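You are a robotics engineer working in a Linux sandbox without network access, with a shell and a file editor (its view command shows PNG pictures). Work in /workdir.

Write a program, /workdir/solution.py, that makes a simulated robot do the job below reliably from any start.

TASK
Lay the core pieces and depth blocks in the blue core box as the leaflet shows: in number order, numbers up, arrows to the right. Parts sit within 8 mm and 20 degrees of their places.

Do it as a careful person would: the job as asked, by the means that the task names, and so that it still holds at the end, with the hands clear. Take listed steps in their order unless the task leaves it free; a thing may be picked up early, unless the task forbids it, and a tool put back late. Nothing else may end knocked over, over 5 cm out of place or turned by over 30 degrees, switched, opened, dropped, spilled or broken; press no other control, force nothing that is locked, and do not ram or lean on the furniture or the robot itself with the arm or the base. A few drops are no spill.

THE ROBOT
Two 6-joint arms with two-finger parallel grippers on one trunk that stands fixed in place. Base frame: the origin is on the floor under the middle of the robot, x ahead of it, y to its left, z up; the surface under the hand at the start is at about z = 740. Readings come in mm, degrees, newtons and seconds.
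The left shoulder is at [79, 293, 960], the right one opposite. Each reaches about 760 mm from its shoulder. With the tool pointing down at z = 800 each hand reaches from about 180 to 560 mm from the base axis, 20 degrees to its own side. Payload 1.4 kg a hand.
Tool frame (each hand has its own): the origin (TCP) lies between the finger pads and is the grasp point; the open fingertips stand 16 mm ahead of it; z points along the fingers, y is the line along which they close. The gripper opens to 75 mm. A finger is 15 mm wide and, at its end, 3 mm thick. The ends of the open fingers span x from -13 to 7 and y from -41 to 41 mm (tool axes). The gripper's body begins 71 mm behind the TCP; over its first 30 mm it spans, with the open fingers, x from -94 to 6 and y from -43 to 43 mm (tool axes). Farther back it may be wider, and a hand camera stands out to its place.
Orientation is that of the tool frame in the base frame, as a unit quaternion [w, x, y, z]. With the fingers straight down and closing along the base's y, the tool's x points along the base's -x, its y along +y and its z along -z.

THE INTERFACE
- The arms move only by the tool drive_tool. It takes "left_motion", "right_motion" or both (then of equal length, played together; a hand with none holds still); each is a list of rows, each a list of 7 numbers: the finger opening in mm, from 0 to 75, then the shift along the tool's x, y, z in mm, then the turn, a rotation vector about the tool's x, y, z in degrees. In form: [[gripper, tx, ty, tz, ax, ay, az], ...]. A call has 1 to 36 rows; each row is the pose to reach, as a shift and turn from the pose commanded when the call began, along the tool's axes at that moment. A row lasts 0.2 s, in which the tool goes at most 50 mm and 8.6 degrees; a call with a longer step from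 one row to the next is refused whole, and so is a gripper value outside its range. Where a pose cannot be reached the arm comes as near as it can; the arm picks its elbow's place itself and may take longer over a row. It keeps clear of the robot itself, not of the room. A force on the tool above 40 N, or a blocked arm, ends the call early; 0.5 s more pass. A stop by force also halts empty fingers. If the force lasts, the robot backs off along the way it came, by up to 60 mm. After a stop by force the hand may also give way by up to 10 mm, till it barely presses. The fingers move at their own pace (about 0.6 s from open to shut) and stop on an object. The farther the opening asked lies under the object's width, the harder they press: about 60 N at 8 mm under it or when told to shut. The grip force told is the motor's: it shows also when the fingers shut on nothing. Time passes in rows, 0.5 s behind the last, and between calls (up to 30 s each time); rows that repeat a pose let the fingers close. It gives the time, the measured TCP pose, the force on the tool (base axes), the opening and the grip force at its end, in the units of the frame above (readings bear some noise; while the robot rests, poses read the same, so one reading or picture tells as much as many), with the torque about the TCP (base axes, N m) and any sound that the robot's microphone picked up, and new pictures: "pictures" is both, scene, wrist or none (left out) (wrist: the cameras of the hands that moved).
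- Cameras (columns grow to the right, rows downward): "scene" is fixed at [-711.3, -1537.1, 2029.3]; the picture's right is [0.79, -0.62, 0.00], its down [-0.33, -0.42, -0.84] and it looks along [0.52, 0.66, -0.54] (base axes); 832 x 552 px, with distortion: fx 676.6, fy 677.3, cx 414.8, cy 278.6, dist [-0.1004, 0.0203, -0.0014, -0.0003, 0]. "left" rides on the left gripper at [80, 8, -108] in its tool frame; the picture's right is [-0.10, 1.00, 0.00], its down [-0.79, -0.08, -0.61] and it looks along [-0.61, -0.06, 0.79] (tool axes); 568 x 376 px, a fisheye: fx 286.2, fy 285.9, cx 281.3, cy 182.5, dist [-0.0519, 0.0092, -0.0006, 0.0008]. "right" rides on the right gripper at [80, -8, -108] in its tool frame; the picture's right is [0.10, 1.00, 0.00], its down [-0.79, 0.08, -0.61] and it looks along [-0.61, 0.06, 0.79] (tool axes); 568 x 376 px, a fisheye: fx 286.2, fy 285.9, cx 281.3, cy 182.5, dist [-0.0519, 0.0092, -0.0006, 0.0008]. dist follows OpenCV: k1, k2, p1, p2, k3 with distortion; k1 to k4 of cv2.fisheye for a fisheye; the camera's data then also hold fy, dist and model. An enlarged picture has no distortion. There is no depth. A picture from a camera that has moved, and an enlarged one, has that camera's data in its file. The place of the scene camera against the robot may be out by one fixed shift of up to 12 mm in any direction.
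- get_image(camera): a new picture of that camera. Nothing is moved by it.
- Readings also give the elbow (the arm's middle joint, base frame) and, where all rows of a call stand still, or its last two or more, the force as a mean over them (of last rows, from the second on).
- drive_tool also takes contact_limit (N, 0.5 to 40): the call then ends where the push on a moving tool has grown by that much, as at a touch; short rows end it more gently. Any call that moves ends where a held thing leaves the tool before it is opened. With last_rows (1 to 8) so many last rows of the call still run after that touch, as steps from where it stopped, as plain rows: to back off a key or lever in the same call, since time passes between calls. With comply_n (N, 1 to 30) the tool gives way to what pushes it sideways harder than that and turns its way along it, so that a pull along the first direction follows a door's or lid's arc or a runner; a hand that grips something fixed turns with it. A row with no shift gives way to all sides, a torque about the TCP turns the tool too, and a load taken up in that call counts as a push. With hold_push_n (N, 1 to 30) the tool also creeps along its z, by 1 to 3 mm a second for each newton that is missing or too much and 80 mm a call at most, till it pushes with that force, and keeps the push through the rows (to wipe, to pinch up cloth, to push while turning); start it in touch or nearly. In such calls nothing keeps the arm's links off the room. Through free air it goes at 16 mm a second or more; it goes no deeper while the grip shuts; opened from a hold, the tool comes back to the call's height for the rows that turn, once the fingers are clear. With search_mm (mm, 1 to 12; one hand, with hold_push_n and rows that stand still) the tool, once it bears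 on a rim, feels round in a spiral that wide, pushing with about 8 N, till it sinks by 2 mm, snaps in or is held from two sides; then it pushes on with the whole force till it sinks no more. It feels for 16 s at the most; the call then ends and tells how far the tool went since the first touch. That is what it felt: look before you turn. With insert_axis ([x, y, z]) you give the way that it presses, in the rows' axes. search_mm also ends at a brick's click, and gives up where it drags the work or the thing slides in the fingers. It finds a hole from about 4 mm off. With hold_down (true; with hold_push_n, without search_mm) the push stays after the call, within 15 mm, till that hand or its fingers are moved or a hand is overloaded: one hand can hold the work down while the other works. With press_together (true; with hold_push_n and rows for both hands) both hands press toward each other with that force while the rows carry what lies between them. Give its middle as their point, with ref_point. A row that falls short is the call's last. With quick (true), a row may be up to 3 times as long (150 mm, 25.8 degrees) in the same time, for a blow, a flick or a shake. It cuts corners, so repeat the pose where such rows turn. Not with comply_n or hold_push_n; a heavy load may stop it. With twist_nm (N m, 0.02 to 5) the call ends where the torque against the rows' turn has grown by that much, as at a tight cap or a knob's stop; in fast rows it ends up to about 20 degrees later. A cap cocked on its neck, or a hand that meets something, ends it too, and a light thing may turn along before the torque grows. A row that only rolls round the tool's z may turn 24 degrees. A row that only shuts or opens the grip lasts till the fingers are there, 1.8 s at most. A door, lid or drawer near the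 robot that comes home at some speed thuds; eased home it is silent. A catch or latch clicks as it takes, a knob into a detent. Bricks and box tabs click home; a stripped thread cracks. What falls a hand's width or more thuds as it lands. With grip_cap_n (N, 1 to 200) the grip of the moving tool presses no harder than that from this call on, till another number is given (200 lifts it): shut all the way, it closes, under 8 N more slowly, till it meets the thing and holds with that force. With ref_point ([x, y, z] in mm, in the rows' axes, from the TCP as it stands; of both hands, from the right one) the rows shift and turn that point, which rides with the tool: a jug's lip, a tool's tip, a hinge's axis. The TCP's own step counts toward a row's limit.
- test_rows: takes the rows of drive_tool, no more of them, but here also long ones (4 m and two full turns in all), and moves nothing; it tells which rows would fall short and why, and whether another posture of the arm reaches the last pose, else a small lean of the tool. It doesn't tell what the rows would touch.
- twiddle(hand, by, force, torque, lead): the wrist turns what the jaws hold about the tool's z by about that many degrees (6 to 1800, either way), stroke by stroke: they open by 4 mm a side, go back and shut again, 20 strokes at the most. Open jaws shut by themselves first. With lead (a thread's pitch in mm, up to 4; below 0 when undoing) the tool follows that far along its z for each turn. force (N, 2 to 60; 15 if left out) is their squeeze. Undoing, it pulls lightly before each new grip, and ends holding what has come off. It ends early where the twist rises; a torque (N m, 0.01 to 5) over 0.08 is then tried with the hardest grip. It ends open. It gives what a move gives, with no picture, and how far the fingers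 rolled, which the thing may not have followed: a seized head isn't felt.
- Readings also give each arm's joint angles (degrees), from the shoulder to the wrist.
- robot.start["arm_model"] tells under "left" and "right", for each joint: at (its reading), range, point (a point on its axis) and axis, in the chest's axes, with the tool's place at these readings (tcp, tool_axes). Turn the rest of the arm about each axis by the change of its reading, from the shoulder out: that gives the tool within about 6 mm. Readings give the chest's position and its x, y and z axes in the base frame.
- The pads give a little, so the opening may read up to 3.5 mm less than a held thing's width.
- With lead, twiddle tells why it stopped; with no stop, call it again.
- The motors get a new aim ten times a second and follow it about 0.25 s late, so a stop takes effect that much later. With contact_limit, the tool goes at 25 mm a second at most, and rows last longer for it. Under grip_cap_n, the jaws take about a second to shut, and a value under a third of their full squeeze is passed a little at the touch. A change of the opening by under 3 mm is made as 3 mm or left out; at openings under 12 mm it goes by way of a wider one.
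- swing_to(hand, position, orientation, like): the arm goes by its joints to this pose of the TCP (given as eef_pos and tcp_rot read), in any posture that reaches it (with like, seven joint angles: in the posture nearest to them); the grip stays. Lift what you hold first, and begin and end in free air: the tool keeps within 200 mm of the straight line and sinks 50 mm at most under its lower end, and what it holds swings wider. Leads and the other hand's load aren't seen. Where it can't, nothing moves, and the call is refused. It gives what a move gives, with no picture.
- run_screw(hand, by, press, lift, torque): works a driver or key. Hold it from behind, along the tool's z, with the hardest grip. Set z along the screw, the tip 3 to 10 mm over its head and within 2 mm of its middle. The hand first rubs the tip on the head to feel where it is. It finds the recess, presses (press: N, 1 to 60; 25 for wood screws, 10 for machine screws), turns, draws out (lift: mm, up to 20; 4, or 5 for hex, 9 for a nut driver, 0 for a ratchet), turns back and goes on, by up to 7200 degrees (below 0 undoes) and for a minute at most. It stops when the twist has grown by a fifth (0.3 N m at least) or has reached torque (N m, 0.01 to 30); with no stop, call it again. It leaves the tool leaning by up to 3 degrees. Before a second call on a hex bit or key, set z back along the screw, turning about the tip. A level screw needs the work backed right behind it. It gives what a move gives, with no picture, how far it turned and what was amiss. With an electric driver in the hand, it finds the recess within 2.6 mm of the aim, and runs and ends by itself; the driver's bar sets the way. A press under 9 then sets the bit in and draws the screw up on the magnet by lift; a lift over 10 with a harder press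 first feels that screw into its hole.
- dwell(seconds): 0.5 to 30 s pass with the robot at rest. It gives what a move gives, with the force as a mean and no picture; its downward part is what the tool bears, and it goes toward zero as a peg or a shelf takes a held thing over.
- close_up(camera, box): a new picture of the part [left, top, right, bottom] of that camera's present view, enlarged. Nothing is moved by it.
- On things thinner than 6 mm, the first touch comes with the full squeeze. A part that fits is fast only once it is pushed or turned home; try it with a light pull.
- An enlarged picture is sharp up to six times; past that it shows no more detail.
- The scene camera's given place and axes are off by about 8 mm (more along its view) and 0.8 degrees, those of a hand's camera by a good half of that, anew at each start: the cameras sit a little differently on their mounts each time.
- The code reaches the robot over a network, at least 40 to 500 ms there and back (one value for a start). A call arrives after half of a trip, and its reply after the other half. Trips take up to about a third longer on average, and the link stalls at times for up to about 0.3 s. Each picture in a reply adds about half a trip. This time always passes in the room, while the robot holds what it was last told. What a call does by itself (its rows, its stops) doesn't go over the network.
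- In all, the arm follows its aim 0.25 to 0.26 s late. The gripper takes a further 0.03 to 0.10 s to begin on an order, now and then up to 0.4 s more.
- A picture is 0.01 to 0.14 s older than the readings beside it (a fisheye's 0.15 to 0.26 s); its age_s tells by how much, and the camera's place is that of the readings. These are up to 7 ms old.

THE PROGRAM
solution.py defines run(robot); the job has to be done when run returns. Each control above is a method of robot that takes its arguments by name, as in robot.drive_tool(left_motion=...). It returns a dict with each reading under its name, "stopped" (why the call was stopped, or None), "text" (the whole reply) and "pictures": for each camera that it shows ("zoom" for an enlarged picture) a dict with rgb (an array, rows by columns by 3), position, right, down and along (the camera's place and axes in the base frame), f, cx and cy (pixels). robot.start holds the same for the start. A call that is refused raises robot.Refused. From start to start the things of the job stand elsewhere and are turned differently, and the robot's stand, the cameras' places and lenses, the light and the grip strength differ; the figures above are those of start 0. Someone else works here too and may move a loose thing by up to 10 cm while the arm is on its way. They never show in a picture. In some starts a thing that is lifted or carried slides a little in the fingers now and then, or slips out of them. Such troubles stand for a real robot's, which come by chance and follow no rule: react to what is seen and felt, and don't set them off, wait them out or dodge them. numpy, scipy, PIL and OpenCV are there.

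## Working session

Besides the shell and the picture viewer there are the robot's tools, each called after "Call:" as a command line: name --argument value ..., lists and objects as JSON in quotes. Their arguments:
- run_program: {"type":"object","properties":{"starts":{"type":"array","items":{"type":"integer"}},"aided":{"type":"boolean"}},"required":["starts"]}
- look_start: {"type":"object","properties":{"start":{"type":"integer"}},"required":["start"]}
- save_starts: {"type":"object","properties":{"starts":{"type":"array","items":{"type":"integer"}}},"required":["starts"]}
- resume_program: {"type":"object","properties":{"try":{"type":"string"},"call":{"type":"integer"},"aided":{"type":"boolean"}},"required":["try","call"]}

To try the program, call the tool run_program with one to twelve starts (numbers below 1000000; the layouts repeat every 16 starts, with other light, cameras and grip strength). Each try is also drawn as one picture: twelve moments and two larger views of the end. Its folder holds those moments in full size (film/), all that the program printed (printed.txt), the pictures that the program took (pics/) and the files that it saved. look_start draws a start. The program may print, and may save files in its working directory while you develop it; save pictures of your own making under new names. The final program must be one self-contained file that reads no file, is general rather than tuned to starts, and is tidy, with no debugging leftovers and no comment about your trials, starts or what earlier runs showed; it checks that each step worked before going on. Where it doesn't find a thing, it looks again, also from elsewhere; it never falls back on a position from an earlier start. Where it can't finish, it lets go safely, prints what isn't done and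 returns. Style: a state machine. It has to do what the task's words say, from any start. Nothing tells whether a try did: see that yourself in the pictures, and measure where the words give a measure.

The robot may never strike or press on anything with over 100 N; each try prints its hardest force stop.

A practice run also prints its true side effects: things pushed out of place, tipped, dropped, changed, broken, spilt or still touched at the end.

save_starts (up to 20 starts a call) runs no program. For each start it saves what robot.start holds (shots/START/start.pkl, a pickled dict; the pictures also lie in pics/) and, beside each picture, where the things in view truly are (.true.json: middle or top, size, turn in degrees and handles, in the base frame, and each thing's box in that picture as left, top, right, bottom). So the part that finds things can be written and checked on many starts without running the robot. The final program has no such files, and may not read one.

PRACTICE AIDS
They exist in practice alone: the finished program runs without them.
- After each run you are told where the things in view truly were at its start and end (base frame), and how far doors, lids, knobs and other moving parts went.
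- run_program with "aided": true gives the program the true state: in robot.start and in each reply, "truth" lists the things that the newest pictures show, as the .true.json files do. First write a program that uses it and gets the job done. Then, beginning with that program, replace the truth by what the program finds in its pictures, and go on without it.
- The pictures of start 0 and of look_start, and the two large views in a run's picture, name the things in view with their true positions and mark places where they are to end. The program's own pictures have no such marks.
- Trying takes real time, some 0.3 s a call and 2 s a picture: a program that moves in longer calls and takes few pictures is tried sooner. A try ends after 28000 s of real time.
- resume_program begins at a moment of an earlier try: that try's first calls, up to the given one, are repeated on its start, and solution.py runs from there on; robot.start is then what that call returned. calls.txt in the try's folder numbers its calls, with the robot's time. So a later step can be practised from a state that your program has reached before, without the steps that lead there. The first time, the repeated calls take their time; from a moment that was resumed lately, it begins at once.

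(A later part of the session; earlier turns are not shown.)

```bash
cd /workdir; cat src/6_world.py src/7_parts.py
```

```text
# ------------------------------------------------------------- arms, box and trays in view

FITS = 0.55


@dataclass
class Fit:
    """The filter's state after a view, and the share of edges that agree for each holder in it, nearest first."""

    shares: dict
    state: np.ndarray
    covariance: np.ndarray

    @property
    def worst(self):
        return min(self.shares.values(), default=1)

    def below(self, share):
        return [holder for holder in self.shares if self.shares[holder] < share]


class Site:
    """A Kalman filter over both arms' errors and the places of the box and the trays.

    Its last six numbers are the drift of the hand that looks: what the error model misses there.
    """

    DRIFT_SPREAD = np.array([1.2, 1.2, 1.2, 0.25, 0.25, 0.25])
    WANDER = np.r_[np.full(34, 0.01), np.tile((0.14, 0.14, 0.022), 3), np.zeros(6)]

    def __init__(self, arms):
        self.arms = arms
        self.box = core_box()
        self.holders = [self.box, tray(), tray()]
        self.slots = {arm: np.arange(17) + 17 * i for i, arm in enumerate(arms)}
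        self.slots.update({holder: np.arange(3) + 34 + 3 * i for i, holder in enumerate(self.holders)})
        self.drift_slots = np.arange(43, 49)
        self.outline_stages = [(self.outline_matches, reach) for reach in (70, 50, 35, 25, 15, 8)]
        self.forget()

    def forget(self):
        """Start afresh. The holders keep their poses, as obstacles, till they are found again."""
        self.state = np.r_[Arm.ERROR_MEAN, Arm.ERROR_MEAN, np.zeros(15)]
        self.covariance = np.diag(np.r_[Arm.ERROR_SPREAD, Arm.ERROR_SPREAD, np.ones(9), self.DRIFT_SPREAD] ** 2)
        self.placed = []
        for arm in self.arms:
            arm.knows_fingers = False

    @property
    def found(self):
        return [holder for holder in self.holders if holder.pose is not None]

    def adopt(self, state, view):
        """Set the arms, the holders and the view as the state has them."""
        for arm in self.arms:
            arm.error = state[self.slots[arm]]
        for holder in self.placed:
            x, y, yaw = state[self.slots[holder]]
            holder.pose = pose((x, y, TABLE), (0, 0, yaw))
        arm, drift = view.arm, state[self.drift_slots]
        tool = arm.tool_at(view.angles, arm.error)
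        arm.drift = pose(tool[:3, 3] + drift[:3], drift[3:]) @ pose(-tool[:3, 3])
        view.pose = arm.drift @ tool @ arm.camera_mount(arm.error)

    def solve(self, view, state, prior, matches, reach, lenient=False):
        """The state and covariance that best explain the matches (holder, points, pixels, normals).

        Matches that miss by much count for little, unless the fit is a lenient one.
        """
        arm, (mean, information) = view.arm, prior
        cameras = [arm.tool_at(view.angles, error) @ arm.camera_mount(error)
                   for error in arm.error + np.vstack([np.zeros(17), np.eye(17) * 0.01])]
        camera_rows = np.array([difference(camera, cameras[0]) for camera in cameras[1:]]) / 0.01
        pivot = arm.tool_at(view.angles, arm.error)[:3, 3]
        matches = [(holder, local(holder.pose, points), *rest) for holder, points, *rest in matches]
        for _ in range(4):
            hessian, gradient = information.copy(), information @ (mean - state)
            for holder, points, pixels, normals in matches:
                points = apply(holder.pose, points)
                misses, slopes = view.misfit(points, pixels, normals)
                rows = np.zeros((len(points), len(state)))
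                rows[:, self.slots[arm]] = -twist_rows(points, slopes, view.eye) @ camera_rows.T
                rows[:, self.drift_slots] = -twist_rows(points, slopes, pivot)
                rows[:, self.slots[holder]] = twist_rows(points, slopes, holder.pose[:3, 3])[:, [0, 1, 5]]
                weights = trust(misses, reach * (4 if lenient else 1)) / reach ** 2
                hessian += rows.T @ (rows * weights[:, None])
                gradient += rows.T @ (weights * misses)
            state = state + np.linalg.solve(hessian, gradient)
            self.adopt(state, view)
        return state, inv(hessian)

    def spot(self, view, holder):
        """Search the whole view for the holder; gives its rough x, y and yaw, or None."""
        if holder is self.box:
            inside = view.showing("box") - view.showing("table")
            outside = 1 - 2 * view.showing("box")
        else:
            inside = view.showing("tray") - view.showing("table", "box")
            outside = 2 * view.showing("table", "box") - 1
        step = 5.0
        (inside, places), (outside, _) = (view.from_above(image, TABLE + 20, step) for image in (inside, outside))
        cells = grid(np.arange(-50, 51) * step, np.arange(-50, 51) * step, [0])[:, :, 0]
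        best = (0.45, None)
        for yaw in RIGHTWARD + np.arange(-40, 41, 5):
            beyond = (abs(local(turned(z=yaw), cells)[..., :2]) - holder.high[:2]).max(-1)
            score = sum(cv2.filter2D(image, -1, (kernel / kernel.sum()).astype(np.float32),
                                     borderType=cv2.BORDER_CONSTANT)
                        for image, kernel in ((inside, beyond < 0), (outside, (beyond > 0) & (beyond < 30)))) / 2
            if holder is not self.box:
                side = 1 if holder is self.holders[1] else -1
                score[places[..., 1] * side < 100] = 0
            cell = np.unravel_index(score.argmax(), score.shape)
            if score[cell] > best[0]:
                best = (score[cell], np.r_[places[cell][:2], yaw])
        return best[1]

    def corner_matches(self, view, holder, place):
        """Matches that put the holder's corners where a holder at that place has them."""
        corners = np.repeat(grid((-1, 1), (-1, 1), [0]).reshape(-1, 3) * holder.high + (0, 0, 20), 8, 0)
        corners = apply(pose((*place[:2], TABLE), (0, 0, place[2])), corners)
        return holder, corners, view.project(corners), np.tile(np.eye(2), (16, 1))

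    def outline_matches(self, view, holder, obstacles, reach):
        points, tangents = view.edges(holder, holder.pose, obstacles)
        beside = unit(np.cross(tangents, points - view.eye)) * 0.5
        left, right = (holder.hides(view.eye, 2 * (points + side) - view.eye) for side in (beside, -beside))
        points, tangents = points[left != right], (tangents * np.where(left, -1, 1)[:, None])[left != right]
        region = largest_hull(view.showing("box")) if holder is self.box else 1 - view.showing("table", "box")
        pixels, normals, found = view.match_outline(points, tangents, region, reach)
        return holder, points[found], pixels[found], normals[found]

    def edge_matches(self, view, holder, obstacles, reach):
        points, tangents = view.edges(holder, holder.pose, obstacles)
        pixels, normals, found = view.match_edges(points, tangents, reach)
        return holder, points[found], pixels[found], normals[found]

    def attempt(self, view, parts, holders, doubts=0.0, stages=(), place=None):
        """One fit of the view to these holders, with doubts added to the state's spread.

        The stages are coarse ones to begin with; a place is where the first holder was spotted.
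        """
        state = self.state.copy()
        if place is not None and doubts[self.slots[holders[0]]].any():
            state[self.slots[holders[0]]] = place
        prior = state, inv(self.covariance + np.diag(self.WANDER ** 2 + doubts ** 2))
        self.adopt(state, view)
        if place is not None:
            state, _ = self.solve(view, state, prior, [self.corner_matches(view, holders[0], place)], 60, True)
        obstacles = self.found + [part for part in parts if part.pose is not None]
        for matcher, reach in [*stages] + [(self.edge_matches, reach) for reach in (6, 4, 2)]:
            matches = [matcher(view, holder, obstacles, reach) for holder in holders]
            state, covariance = self.solve(view, state, prior, matches, reach, matcher == self.outline_matches)
        edges = {holder: view.edges(holder, holder.pose, obstacles) for holder in holders}
        weights = {holder: ((260 / norm(edges[holder][0] - view.eye, axis=1)) ** 2).sum() for holder in holders}
        shown = sorted((holder for holder in holders if weights[holder] > 150), key=weights.get, reverse=True)
        return Fit({holder: view.agreement(*edges[holder]) for holder in shown}, state, covariance)

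    def best_fit(self, view, parts, holders):
        """A fit as the filter has it or, if clearly better, with the hand and the holders a little off."""
        fit = self.attempt(view, parts, holders)
        for stages in ([(self.edge_matches, reach) for reach in (20, 13, 9)], self.outline_stages):
            if fit.below(0.7):
                doubts = np.r_[np.zeros(43), 3 * self.DRIFT_SPREAD]
                for holder in fit.below(0.7):
                    doubts[self.slots[holder]] = (3, 3, 1)
                retry = self.attempt(view, parts, holders, doubts, stages)
                if sum(retry.shares.values()) > sum(fit.shares.values()) + 0.08:
                    fit = retry
        return fit

    def locate(self, view, parts):
        """Fit the view to the holders and learn from it. Gives whether that worked, and those that are astray."""
        fit = self.best_fit(view, parts, self.placed)
        astray = fit.below(FITS)
        if astray and next(iter(fit.shares)) not in astray:
            fit = self.best_fit(view, parts, [holder for holder in self.placed if holder not in astray])
        return self.conclude(view, fit), astray

    def discover(self, view, holder, parts, moved):
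        """Find the holder in a view that shows most of it, however wrong the arm is read."""
        self.adopt(self.state, view)
        place = self.spot(view, holder)
        if place is None:
            return False
        placed, before, doubts = list(self.placed), holder.pose, np.zeros(49)
        if moved or holder not in placed:
            doubts[self.slots[holder]] = (60, 60, 15)
        self.placed += [holder] * (holder not in placed)
        fit = self.attempt(view, parts, [holder], doubts, self.outline_stages, place)
        fit.shares.setdefault(holder, 0)
        if fit.worst < FITS:
            self.placed, holder.pose = placed, before
        return self.conclude(view, fit)

    def conclude(self, view, fit):
        """Keep a fit that agrees with the picture; tells whether it did."""
        fitted = fit.worst >= FITS
        self.adopt(fit.state if fitted else self.state, view)
        if fitted:
            self.state[:43], self.covariance[:43, :43] = fit.state[:43], fit.covariance[:43, :43]
        return fitted

    def learn_fingers(self, view):
        """Learn from the fingertips in the view how the camera sits on the hand."""
        arm, pixels = view.arm, view.fingertips()
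        if pixels is None:
            return False

        def expected(state):
            seen = local(arm.camera_mount(state[self.slots[arm]]), arm.fingertips())
            return (view.focal * seen[:, :2] / seen[:, 2:] + view.centre).ravel()

        state = self.state
        for _ in range(3):
            rows = np.array([expected(state + 0.01 * change) - expected(state) for change in np.eye(49)]).T / 0.01
            gain = self.covariance @ rows.T @ inv(rows @ self.covariance @ rows.T + 0.4 ** 2 * np.eye(4))
            state = self.state + gain @ (pixels.ravel() - expected(state) + rows @ (state - self.state))
        if norm(state[self.slots[arm]][11:14]) > 24:
            return False
        self.state, self.covariance = state, self.covariance - gain @ rows @ self.covariance
        self.adopt(state, view)
        arm.knows_fingers = True
        return True


# ----------------------------------------------------------------------- parts in view

# How far a part may be from a guess, as shifts and turns in its own frame.
SEATED = np.array([8, 2, 0.6, 20, 0.6, 1.5])
SEATED_BLOCK = np.array([8, 2, 1, 12, 4, 6])
LYING = np.array([8, 8, 8, 20, 12, 12])
HELD = np.array([4, 1.5, 2.5, 10, 6, 1.5])
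HALF_TURN = turned(z=180)
LEGIBLE = 0.76
THERE = 0.65
WELL_FITTED = 0.78
BLOCK_ATTITUDES = [turned(x=roll) for roll in (0, 45, -45, 90, -90, 180)] + [turned(y=90), turned(y=-90)]


def correlation(patch, shown, template):
    """The normed cross-correlation with the template at each shift, over the shown pixels only."""
    ones = np.ones_like(template)
    count, patch_sum, patch_squares, template_sum, template_squares, products = (
        cv2.matchTemplate(image, kernel, cv2.TM_CCORR)
        for image, kernel in ((shown, ones), (patch, ones), (patch ** 2, ones),
                              (shown, template), (shown, template ** 2), (patch, template)))
    count = count.clip(1)
    spreads = (patch_squares - patch_sum ** 2 / count) * (template_squares - template_sum ** 2 / count)
    return (products - patch_sum * template_sum / count) / np.sqrt(spreads.clip(1.0))


@dataclass
class Sighting:
    score: float
    part: Part
    pose: np.ndarray
    holder: Holder = None
    read: bool = False


class Finder:
    """Finds and measures parts in one located view."""

    def __init__(self, view, holders, parts):
        self.view, self.holders, self.parts = view, holders, parts
        self.grey = view.image.mean(-1)

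    def obstacles(self, part):
        return self.holders + [other for other in self.parts if other is not part and other.known]

    def exposure(self, part, where):
        """The share of the part that the view would show, and the share of that in its colour."""
        points = apply(where, part.surface)
        weights = dot(part.areas @ where[:3, :3].T, unit(self.view.eye - points))
        points, weights = points[weights > 0], weights[weights > 0]
        seen = weights * self.view.sees(points, self.obstacles(part))
        coloured = lookup(self.view.showing(part.material), self.view.project(points))
        return seen.sum() / weights.sum(), seen @ coloured / max(seen.sum(), 1)

    def read_mark(self, part, where, slide, roll):
        """Seek the mark near that pose; gives the likeness, or None if it is out of sight, and the pose."""
        height, width = part.template.shape
        sway = 4 if part.is_block else round(np.radians(roll) * RADIUS)
        flat = grid(np.arange(width + 4 * slide) - width / 2 - 2 * slide + 0.5,
                    np.arange(height + 4 * sway) - height / 2 - 2 * sway + 0.5) / 2
        skin = part.skin(flat)
        outward = np.array([0, 0, 1.0]) if part.is_block else skin * (0, 1, 1) / RADIUS
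        pixels = self.view.project(apply(where, skin))
        facing = dot(outward, unit(local(where, self.view.eye) - skin)) > 0.2
        shown = (facing & (lookup(self.view.free, pixels) > 0.99)).astype(np.float32)
        patch = lookup(self.grey, pixels)
        patch = (patch - blurred(patch * shown, 14) / (blurred(shown, 14) + 1e-6)) * shown
        template = part.template - blurred(part.template, 14)
        likeness = correlation(patch, shown, template)
        in_sight = cv2.matchTemplate(shown, abs(part.template) / abs(part.template).sum(), cv2.TM_CCORR)
        likeness[in_sight < 0.8] = 0
        row, column = np.unravel_index(likeness.argmax(), likeness.shape)
        along, across = column / 2 - slide, row / 2 - sway
        if likeness[row, column] > 0.6:
            change = shifted(along, across) if part.is_block else shifted(along) @ turned(-np.degrees(across / RADIUS))
            return likeness[row, column], where @ change
        ink = apply(where, part.skin(grid((-10, 0, 10), (-6, 6)).reshape(-1, 2) * (0.5 if part.is_block else 1.0)))
        hidden = in_sight[2 * sway, 2 * slide] < 0.97 or not self.view.sees(ink, self.obstacles(part)).all()
        return None if hidden else likeness[row, column], where

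    def fit(self, part, guess, spread, start=None, reaches=(5, 3, 2)):
        """The pose near the guess at which the part's edges meet those of the picture, and how well."""
        view, obstacles = self.view, self.obstacles(part)
        where = guess if start is None else start
        for reach in reaches:
            points, tangents = view.edges(part, where, obstacles, with_mark=True)
            pixels, normals, found = view.match_edges(points, tangents, reach)
            points, pixels, normals = local(where, points[found]), pixels[found], normals[found]
            for _ in range(3):
                misses, slopes = view.misfit(apply(where, points), pixels, normals)
                rows = twist_rows(points, slopes @ where[:3, :3], 0)
                weights = trust(misses, reach) / reach ** 2
                change = np.linalg.solve(rows.T @ (rows * weights[:, None]) + np.diag(spread ** -2.0),
                                         rows.T @ (weights * misses) - twist(inv(guess) @ where) / spread ** 2)
                where = where @ pose(change[:3], change[3:])
        points, tangents = view.edges(part, where, obstacles)
        return where, view.agreement(points, tangents) * min(1, len(points) / 25)

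    def nearest_seat(self, part, where, play=0.0):
        """The holder and the seated pose, up to play off the channel's middle, that would look like this pose."""
        for holder in self.holders:
            eye, inside = local(holder.pose, self.view.eye), inv(holder.pose) @ where
            along, across, _ = eye + (inside[:3, 3] - eye) * (eye[2] - holder.seat) / (eye[2] - inside[2, 3])
            channel = min(holder.channels, key=lambda y: abs(y - across))
            if (abs(channel - across) < 14 and abs(inside[2, 3] - holder.seat) < 14 and abs(inside[0, 0]) > 0.96
                    and abs(along) + part.length / 2 < holder.half_length + 5):
                seat = holder.seat_pose(np.clip(across, channel - play, channel + play), along)
                seat = seat @ turned(z=0 if inside[0, 0] > 0 else 180)
                return holder, seat @ turned(angle_about(seat[:3, 0], seat[:3, 2], where[:3, 2]))
        return None, None

    def fit_seated(self, part, guess):
        """The best agreement, pose and holder for the part seated in the channel near the guess."""
        best = (0, guess, None)
        for play in (3, 0):
            holder, seat = self.nearest_seat(part, guess, play)
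            if holder is not None and best[0] < WELL_FITTED:
                spread = SEATED_BLOCK if part.is_block else SEATED
                where, agreement = self.fit(part, seat, spread, self.read_mark(part, seat, 3, 15)[1])
                best = max(best, (agreement, where, holder), key=itemgetter(0))
        return best

    def judge(self, part, where, agreement, holder=None):
        """Weigh edges, colour and mark into a score; over THERE the part is there."""
        shown, coloured = self.exposure(part, where)
        likeness = self.read_mark(part, where, 2, 6)[0]
        score = min(agreement, 2 * shown + 0.1, coloured + 0.35)
        if likeness is not None:
            score = min(score + 0.12, (score + 2 * likeness) / 2.9) if likeness > LEGIBLE else 0
        return Sighting(score, part, where, holder, likeness is not None)

    def measure(self, part, guess, may_be_loose=True):
        """The best sighting of a part that lies near the guess."""
        guess = self.read_mark(part, guess, 8, 30)[1]
        agreement, where, holder = self.fit_seated(part, guess)
        if may_be_loose and agreement < WELL_FITTED:
            loose, loose_agreement = self.fit(part, guess, LYING, reaches=(7, 5, 3, 2))
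            agreement, where, holder = max((agreement, where, holder), self.fit_seated(part, loose), key=itemgetter(0))
            # Nothing floats: a part that is parallel to a channel and close over it lies in it.
            askew = holder is None or norm(np.cross(loose[:3, 0], holder.pose[:3, 0])) > 0.08
            if askew and loose_agreement > agreement + 0.12:
                agreement, where, holder = loose_agreement, loose, None
        return self.judge(part, where, agreement, holder)

    def measure_held(self, part, tool, guess):
        """The best sighting of the part between the fingers; it may have slid or swung there."""
        best = None
        for slide, swing, sink in product((14, 40), (0, 12, -12, 25, -25, 40, -40), (0, 6)):
            turn = tool @ shifted(z=PAD + sink) @ turned(y=swing) @ shifted(z=-PAD) @ inv(tool)
            start = self.read_mark(part, turn @ guess, slide, 25)[1]
            sighting = self.judge(part, *self.fit(part, start, HELD))
            if best is None or sighting.score > best.score + 0.03:
                best = sighting
            if best.score > WELL_FITTED:
                break
        return best

    def confirm(self, part):
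        """Measure the part that the view was taken for; if it is not where it was, it is lost."""
        sighting = self.measure(part, part.pose)
        if sighting.score > THERE:
            self.accept(sighting)
            part.guessed = not sighting.read
        else:
            part.put(None)

    def track(self, part):
        """Bring another part up to date where the view shows it well. Tells whether it may still be there."""
        shown, coloured = self.exposure(part, part.pose)
        distance = norm(part.pose[:3, 3] - self.view.eye)
        if shown < 0.45:
            return True
        if coloured < 0.3 or distance > 320 or part.holder is None:
            return coloured >= 0.3
        sighting = self.measure(part, part.pose, may_be_loose=False)
        if sighting.read and sighting.score > THERE:
            self.accept(sighting)
        return sighting.score > THERE or shown < 0.75 or distance > 260

    def accept(self, sighting):
        sighting.part.put(sighting.pose, sighting.holder)
        sighting.part.last_seen = sighting.pose[:3, 3]
        sighting.part.sighted_in = self.view
        sighting.part.guessed &= not sighting.read

    def cover(self, part, evidence, seed, attitude):
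        """The place and heading near the seed at which the part best covers the evidence."""
        best = np.r_[seed, 0]
        for shift, turn, thinning in ((18, np.arange(-180, 180, 15), 3), (6, np.arange(-12, 13, 4), 1),
                                      (2, np.arange(-3, 4, 1.5), 1)):
            shifts = np.linspace(-shift, shift, 5)
            trials = best + grid(shifts, shifts, [0], turn).reshape(-1, 4)
            poses = pose(trials[:, :3], trials[:, 3:] * (0, 0, 1)) @ attitude
            points = apply(poses, part.surface[::thinning])
            areas = part.areas[::thinning] @ poses[:, :3, :3].swapaxes(1, 2)
            weights = dot(areas, unit(self.view.eye - points)).clip(0)
            scores = dot(weights, lookup(evidence, self.view.project(points)))
            best = trials[scores.argmax()]
        return poses[scores.argmax()], scores.max() / weights[scores.argmax()].sum()

    def is_borne(self, part, where):
        """Whether the part would rest on something at that pose, and sink into nothing."""
        points = apply(where, part.surface)
        gaps = [body.distance(points).min() for body in self.obstacles(part)] + [points[:, 2].min() - TABLE]
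        return abs(min(gaps)) < 6

    def stands_out(self, part, where, evidence):
        """Whether the part at that pose is near, in plain view and has other colours all round it."""
        shape = np.zeros_like(evidence)
        self.view.paint(shape, apply(where, part.corners), 1)
        ring = cv2.dilate(shape, np.ones((27, 27))) > cv2.dilate(shape, np.ones((9, 9)))
        return (norm(where[:3, 3] - self.view.eye) < 300 and self.exposure(part, where)[0] > 0.75
                and evidence[ring].mean() < -0.25)

    def identify(self, sought, evidence, seed, thorough):
        """The best sighting near the seed of a sought part, all of one material; if thorough, also by shape."""
        first = sought[0]
        where, covered = self.cover(first, evidence, seed, np.eye(4))
        if covered < 0.1:
            return None
        seats = [self.nearest_seat(first, shifted(*where[:3, 3] - holder.pose[:3, 3]) @ holder.pose)[1]
                 for holder in self.holders]
        starts = [where] + [seat for seat in seats if seat is not None][:1]
        readings = [(*self.read_mark(part, start @ turn, 8 if part.is_block else 45, 70), part)
                    for part in sought for start in starts for turn in (np.eye(4), HALF_TURN)]
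        likeness, guess, part = max(readings, key=lambda reading: reading[0] or 0)
        best = self.measure(part, guess) if (likeness or 0) > 0.68 else None
        if best is not None and best.read and best.score > THERE:
            return best
        missing = [part for part in sought if part.pose is None]
        if not (thorough and missing):
            return None
        if first.is_block:
            guesses = [self.cover(first, evidence, seed, attitude)[0] for attitude in BLOCK_ATTITUDES]
            guesses = [(first, shifted(*where[:3, 3]) @ turn @ shifted(*-where[:3, 3]) @ where)
                       for where in guesses for turn in (np.eye(4), HALF_TURN)]
        else:
            guesses = [(part, self.cover(part, evidence, seed, np.eye(4))[0]) for part in missing]
            guesses = [(part, where @ turn @ turned(roll)) for part, where in guesses
                       for turn in (np.eye(4), HALF_TURN) for roll in range(0, 360, 30)]
        best = max((self.measure(part, guess) for part, guess in guesses), key=lambda sighting: sighting.score)
        sure = best.read or (best.score > 0.72 and self.stands_out(best.part, best.pose, evidence)
                             and self.is_borne(best.part, best.pose))
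        return best if sure and best.score > THERE else None

    def adopt(self, sighting, sought):
        """Accept what a search has found; a guess gives way to a reading of the same spot, but not to a guess."""
        rivals = [part for part in sought if part is not sighting.part and part.pose is not None
                  and norm(part.pose[:3, 3] - sighting.pose[:3, 3]) < 35]
        if sighting.read or not rivals:
            for part in rivals:
                part.put(None)
            sighting.part.guessed = True
            self.accept(sighting)

    def search(self, thorough):
        """Look all over the view for the parts whose place is not known, or only guessed."""
        view = self.view
        over_table = view.over_table(self.holders)
        for material in dict.fromkeys(part.material for part in self.parts if not part.known):
            tried = []
            while len(tried) < 8:
                sought = [part for part in self.parts if not part.known and part.material == material]
                unclaimed = over_table.copy()
                for part in self.parts:
                    if part.known and part.material == material:
                        view.paint(unclaimed, apply(part.pose, part.corners), 0)
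                coloured = filled(view.showing(material) * view.free) * unclaimed
                density, places = view.from_above(coloured, TABLE + 32, 3.0)
                density = blurred(density, 4) - 0.8 * blurred(density, 14)
                density[norm(places - view.eye, axis=-1) > 0.7 * SIGHT] = 0
                for seed in tried:
                    density[norm(places - seed, axis=-1) < 35] = 0
                if not sought or density.max() < 0.35:
                    break
                tried.append(places[np.unravel_index(density.argmax(), density.shape)])
                evidence = blurred((2 * coloured - 1) * view.free, 2)
                for height in (26, 60) if thorough else (26,):
                    share = (view.eye[2] - TABLE - height) / (view.eye[2] - tried[-1][2])
                    sighting = self.identify(sought, evidence, view.eye + (tried[-1] - view.eye) * share, thorough)
                    if sighting is not None:
                        self.adopt(sighting, sought)
                        break
```

```bash
cd /workdir; cat src/8_plan.py
```

```text
# ---------------------------------------------------------------------------- planning

HOVER = 55.0
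RELEASE_PLAY = 3.0
EXTRA_MOVE = 2.5
SLACK = 3.0
TRUNK_FRONT = 168.0
ROLLS = np.array([0.0, 4, -4, 8, -8])


def hand_points(gap):
    """Points on the fingers, the palm and the camera, in the tool's frame."""
    shares = np.array([0, 0.06, 0.13, 0.22, 0.33, 0.46, 0.62, 0.8, 1])[:, None, None]
    tip, root = (np.vstack([end, (end[1] + end[3]) / 2]) for end in (FINGER[:4], FINGER[4:]))
    finger = (tip + shares * (root - tip)).reshape(-1, 3) + (0, gap / 2, 0)
    return np.vstack([finger, finger * (1, -1, 1), PALM, CAMERA_BODY])


def lean_of(poses):
    """The angle of the poses' z axes against the upright."""
    return np.degrees(np.arccos(poses[..., 2, 2].clip(-1, 1)))


def roll_of(where):
    """How far a lying part is rolled about its axis from having its number up."""
    return np.degrees(np.arctan2(where[2, 1], where[2, 2]))


@dataclass
class Grips:
    """Ways to hold a part: tool poses in its frame, its width between the pads, and a cost for each."""

    tools: np.ndarray
    widths: np.ndarray
    costs: np.ndarray

    def only(self, chosen):
        return Grips(self.tools[chosen], self.widths[chosen], self.costs[chosen])


@dataclass
class Move:
    """One part from where it is to a channel, in the grip of one arm."""

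    cost: float
    arm: Arm
    grip: np.ndarray
    width: float
    holder: Holder
    place: np.ndarray
    final: bool

    @property
    def target(self):
        return self.holder.pose @ self.place

    @property
    def grips(self):
        return Grips(self.grip[None], np.array([self.width]), np.zeros(1))


@dataclass
class Berth:
    """Where a part comes down beside its neighbour, where it passes the end wall, and where it is let go."""

    entry: np.ndarray
    passage: np.ndarray
    final: np.ndarray


class Planner:
    """Chooses the arm, the grip and, where one move is not enough, a channel to rest the part in."""

    def __init__(self, site, parts):
        self.site, self.parts = site, parts
        self.shunned = []
        self.failures = {arm: [] for arm in site.arms}

    def others(self, part):
        return [other for other in self.parts if other is not part and other.pose is not None]

    def home(self, part):
        """Where the part is laid: a little to the left, so that the last of its row has room."""
        row = [other for other in self.parts if other.row == part.row]
        leftward = 1.5 if part is row[0] else 2.5 if part is row[-1] else 3.0
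        return self.site.box.seat_pose(ROWS[part.row], part.along - leftward)

    def homes(self, part):
        """The poses in which the part may be laid, a core piece also a little rolled, and a cost for each."""
        rolls = ROLLS[:1] if part.is_block else ROLLS
        return self.home(part) @ pose(turn=np.outer(rolls, (1, 0, 0))), (rolls / 4) ** 2

    def room(self, part, poses, holder):
        """By pose, how far the part stays from the left and right end walls and, coming down, from other parts."""
        points = apply(poses, np.vstack([part.corners[::2], part.surface[::4]]))
        along = local(holder.pose, points)[..., 0]
        between = np.full(len(poses), 12.0)
        for other, lift in product(self.others(part), (0, 20, 40)):
            between = np.minimum(between, other.distance(points + (0, 0, lift)).min(-1))
        return np.array([holder.half_length + along.min(-1), holder.half_length - along.max(-1), between])

    def berth(self, part, target, holder, final):
        """How the part gets down to the target, or None if there is no room."""
        offsets = np.arange(-8, 16.1, 0.25)
        poses = pose(offsets[:, None] * holder.pose[:3, 0]) @ target
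        left, right, between = self.room(part, poses, holder)
        room = np.min([left, between] if final else [left, right, between], 0)
        entry = (np.minimum(room, 8.5) - 0.05 * abs(offsets)).argmax()
        if room[entry] < 3.5:
            return None
        if not final:
            return Berth(poses[entry], poses[entry], poses[entry])
        return Berth(poses[entry], poses[min(entry, np.nonzero(right > 6.3)[0][-1])], target)

    def touching(self, part, where):
        """The other parts that the part would touch or nearly so, coming down to that pose; deepest first."""
        points = np.vstack([apply(shifted(z=lift) @ where, part.surface) for lift in (0, 20, 40)])
        overlaps = {other: (9 - other.distance(points, 9.0)).sum() for other in self.others(part)}
        return sorted((other for other in overlaps if overlaps[other] > 0), key=overlaps.get, reverse=True)

    def grips(self, part, where, wide):
        """The ways to take the part from above as it lies; wide adds those that turn it far over."""
        up = where[2, :3]
        if part.is_block:
            kinds = [(closing, width, cost) for closing, width, cost in (((0, 1, 0), 42, 0), ((1, 0, 0), 24, 0.7))
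                     if abs(up @ closing) < 0.65 and (wide or width == 42)]
            centre, leans, sinks = (0, 0, 9), (0,), (0, -3)
            tilts = (0, 8, -8, 16, -16, 24, -24) + (32, -32, 40, -40, 47, -47) * wide
        else:
            kinds = [(np.cross(up, (1, 0, 0)), 42, 0)]
            centre, leans, sinks = (0, 0, 0), (0, 4, -4, 8, -8, 12, -12) + (20, -20, 30, -30) * wide, (0, -1.5)
            tilts = (0, 8, -8, 16, -16, 24, -24)
        tools, widths, costs = [], [], []
        for closing, width, cost in kinds:
            level = frame(unit(np.array([np.cross(closing, up), closing, np.cross(np.cross(closing, up), closing)])),
                          centre)
            lean, flip, tilt, sink = np.array(list(product(leans, (0, 180), tilts, sinks)), float).T[..., None]
            tools.extend(level @ pose(turn=lean * (1, 0, 0)) @ pose(turn=flip * (0, 0, 1))
                         @ pose(turn=tilt * (0, 1, 0)) @ DOWN @ pose((sink - PAD) * (0, 0, 1)))
            widths.extend([width] * len(sink))
            costs.extend(cost + 0.4 * (sink[:, 0] < 0))
        return Grips(np.reshape(tools, (-1, 4, 4)), np.array(widths, float), np.array(costs))

    def clearance(self, part, tools, gap):
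        """How far the hand stays from everything but the part."""
        points = apply(tools, hand_points(gap))
        clearance = np.minimum(points[..., 2] - TABLE, points[..., 0] - TRUNK_FRONT).min(-1)
        for body in self.site.found + self.others(part):
            clearance = np.minimum(clearance, body.distance(points, 5.0).min(-1) - 2 * isinstance(body, Part))
        return clearance

    def headroom(self, part, tool, width):
        """How far above that pose the fingers had better open, so as not to bear on the holder."""
        lifts = np.arange(0, 4.1, 0.5)
        clearance = self.clearance(part, pose(np.outer(lifts, (0, 0, 1))) @ tool, width + 2 * RELEASE_PLAY)
        return lifts[(np.minimum(clearance, 0.5) - 0.3 * lifts).argmax()]

    def strain(self, arm, tools, slack):
        """A cost for coming near the ends of the joints, at the poses or above them, or near a pose that failed."""
        angles = arm.angles_for(np.stack([tools, shifted(z=35 if slack else 80) @ tools]))
        margin = arm.chain.margin(angles).min(0)
        stretch = (55 - angles[..., 2].min(0)).clip(0) / 25
        costs = ((12 - margin).clip(0) / 9) ** 2 + stretch ** 2
        for failure in self.failures[arm]:
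            costs += 6 * np.exp(-(((tools - failure) / (0.25, 0.25, 0.25, 25)) ** 2).sum((-1, -2)))
        return np.where(margin > 2 - slack, costs, np.inf)

    def costs(self, part, poses, grips, slack=0.0):
        """The cost, by arm, pose and grip, of having the hand round the part there; slack eases the limits."""
        tools = poses[:, None] @ grips.tools
        lean = 180 - lean_of(tools)
        costs = np.full((2,) + lean.shape, np.inf)
        upright = lean < 50
        costs[:, upright] = [self.strain(arm, tools[upright], slack) + 0.7 * (lean[upright] / 20) ** 2
                             for arm in self.site.arms]
        for width in set(grips.widths):
            chosen = np.isfinite(costs).any(0) & (grips.widths == width)
            clearance = self.clearance(part, tools[chosen], width + 2 * RELEASE_PLAY)
            costs[:, chosen] += np.where(clearance > -3.5 - slack, ((1.5 - clearance).clip(0) / 2) ** 2, np.inf)
        return costs

    def adapt(self, part, move):
        """Suit the move to the grip as it has turned out, by the least roll. Tells whether it can still be made."""
        places = (self.homes(part)[0] if move.final else move.target @ pose(turn=np.outer(ROLLS[:3], (1, 0, 0))))
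        places = np.vstack([[move.target], places])
        possible = np.isfinite(self.costs(part, places, move.grips, SLACK)[self.site.arms.index(move.arm), :, 0])
        move.place = inv(move.holder.pose) @ places[possible.argmax()]
        return possible.any()

    def free_places(self, part):
        """Stretches of channel, other than its own place, in which the part could rest, either way round."""
        holders, poses = [], []
        for holder in self.site.found:
            reach = holder.half_length - part.size - 6
            seats = np.array([holder.seat_pose(channel, along) @ turn for channel in holder.channels
                              for along in np.linspace(-reach, reach, 9) for turn in (np.eye(4), HALF_TURN)])
            seats = seats[self.room(part, seats, holder).min(0) > 7]
            for point in self.shunned:
                seats = seats[norm(seats[:, :3, 3] - point, axis=1) > 50]
            away = norm(seats[:, :3, 3] - self.home(part)[:3, 3], axis=1) > 20
            seats = seats[away | (seats[:, :3, 0] @ self.site.box.pose[:3, 0] < 0)]
            holders.extend([holder] * len(seats))
            poses.extend(seats)
        return holders, np.reshape(poses, (-1, 4, 4))

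    def onward_costs(self, part, places, penalties):
        """What it costs to get the part home from each of the places, in one move or two."""
        grips = self.grips(part, np.eye(4), False)
        grips = grips.only(grips.costs == 0)
        there = self.costs(part, places, grips)
        once = (there + self.costs(part, self.home(part)[None], grips)).min((0, 2)) + EXTRA_MOVE + penalties
        by_grip = (there + once[:, None]).min(1, keepdims=True)
        return np.minimum(once, (there + by_grip).min((0, 2)) + EXTRA_MOVE)

    def attitudes(self, part, where):
        """How the part may be set down on its way to lying number up, and what is then left to do."""
        if lean_of(where) < 12:
            return [(np.eye(4), 0.0)]
        if part.is_block:
            choices = [(shifted(z=drop) @ turned(roll), abs(roll) / 6 + drop / 6)
                       for roll in range(-30, 31, 15) if abs(roll) < lean_of(where) - 5 for drop in (0, 6)]
            choices += [(shifted(z=4) @ turned(y=pitch), 3.0) for pitch in (14, -14)]
            return choices + [(shifted(z=3) @ turned(y=pitch), 18.0) for pitch in (90, -90) if lean_of(where) > 110]
        roll = roll_of(where)
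        rolls = {np.sign(roll) * max(0, abs(roll) - step) for step in (0, 12, 18, 24, 30, 36, 44, 52, 60)}
        # Off the channel's middle, the lower of two leaning fingers has more room.
        return [(shifted(0, aside, abs(aside) / 3) @ turned(rest), abs(rest) / 4 + abs(aside) / 8)
                for rest in rolls for aside in (0, 4.5, -4.5)]

    def plan(self, part, where, homeward=True, held=None, slack=0.0):
        """The next move for the part, or None. If it is held, the arm and the grip are given."""
        arms, box = self.site.arms, self.site.box
        if held is None:
            grips = self.grips(part, where, bool(lean_of(where) > 12 or slack))
            taking = self.costs(part, where[None], grips, slack)[:, 0] + grips.costs
        else:
            grips = held.grips
            taking = np.array([[0 if arm is held.arm else np.inf] for arm in arms])
        possible = np.isfinite(taking).any(0)
        grips, taking = grips.only(possible), taking[:, None, possible]
        if not possible.any():
            return None

        def cheapest(holders, poses, left_to_do, final):
            costs = taking + self.costs(part, poses, grips, slack) + np.reshape(left_to_do, (-1, 1))
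            arm, place, grip = np.unravel_index(costs.argmin(), costs.shape)
            return Move(costs.min(), arms[arm], grips.tools[grip], grips.widths[grip], holders[place],
                        inv(holders[place].pose) @ poses[place], final)

        moves = [cheapest([box] * len(ROLLS), *self.homes(part), True)] if homeward else []
        if not moves or moves[0].cost > EXTRA_MOVE:
            holders, places = self.free_places(part)
            if homeward and part.holder is not None and lean_of(where) > 12:
                holders.append(part.holder)
                places = np.vstack([places, [where @ turned(-roll_of(where))]])
            penalties = np.array([30 * (holder is box and not homeward) for holder in holders])
            onward = self.onward_costs(part, places, penalties).clip(max=60)
            distances = norm(places[:, :3, 3] - where[:3, 3], axis=1)
            onward += distances / 1000 - (distances < 1)
            for attitude, left_to_do in self.attitudes(part, where):
                moves.append(cheapest(holders, places @ attitude, onward + left_to_do, False))
        best = min(moves, key=lambda move: move.cost)
        return best if np.isfinite(best.cost) else None

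    def viewpoint(self, arm, point, distance, headings, slope=8):
        """A tool pose from which the camera looks down on the point, that far ahead of the tool's axis."""
        heading, pitch, roll = np.array(list(product(headings, range(-36, 37, 6), range(-30, 31, 6))), float).T
        tools = (pose(turn=np.outer(heading, (0, 0, 1))) @ DOWN
                 @ pose(turn=np.outer(pitch, (0, 1, 0))) @ pose(turn=np.outer(roll, (1, 0, 0))))
        rays = tools[:, :3, :3] @ turned(y=-slope)[:3, 2]
        tools[:, :3, 3] = point - distance * rays - tools[:, :3, :3] @ arm.mount[:3, 3]
        lowest = apply(tools, hand_points(75))[..., 2].min(-1)
        margin = arm.chain.margin(arm.angles_for(tools))
        costs = norm(rays[:, :2], axis=1) + (180 - lean_of(tools)) / 90 + (12 - margin).clip(0) / 50
        costs[(margin < 3) | (lowest < TABLE + 75)] = np.inf
        return tools[costs.argmin()], costs.min()
```

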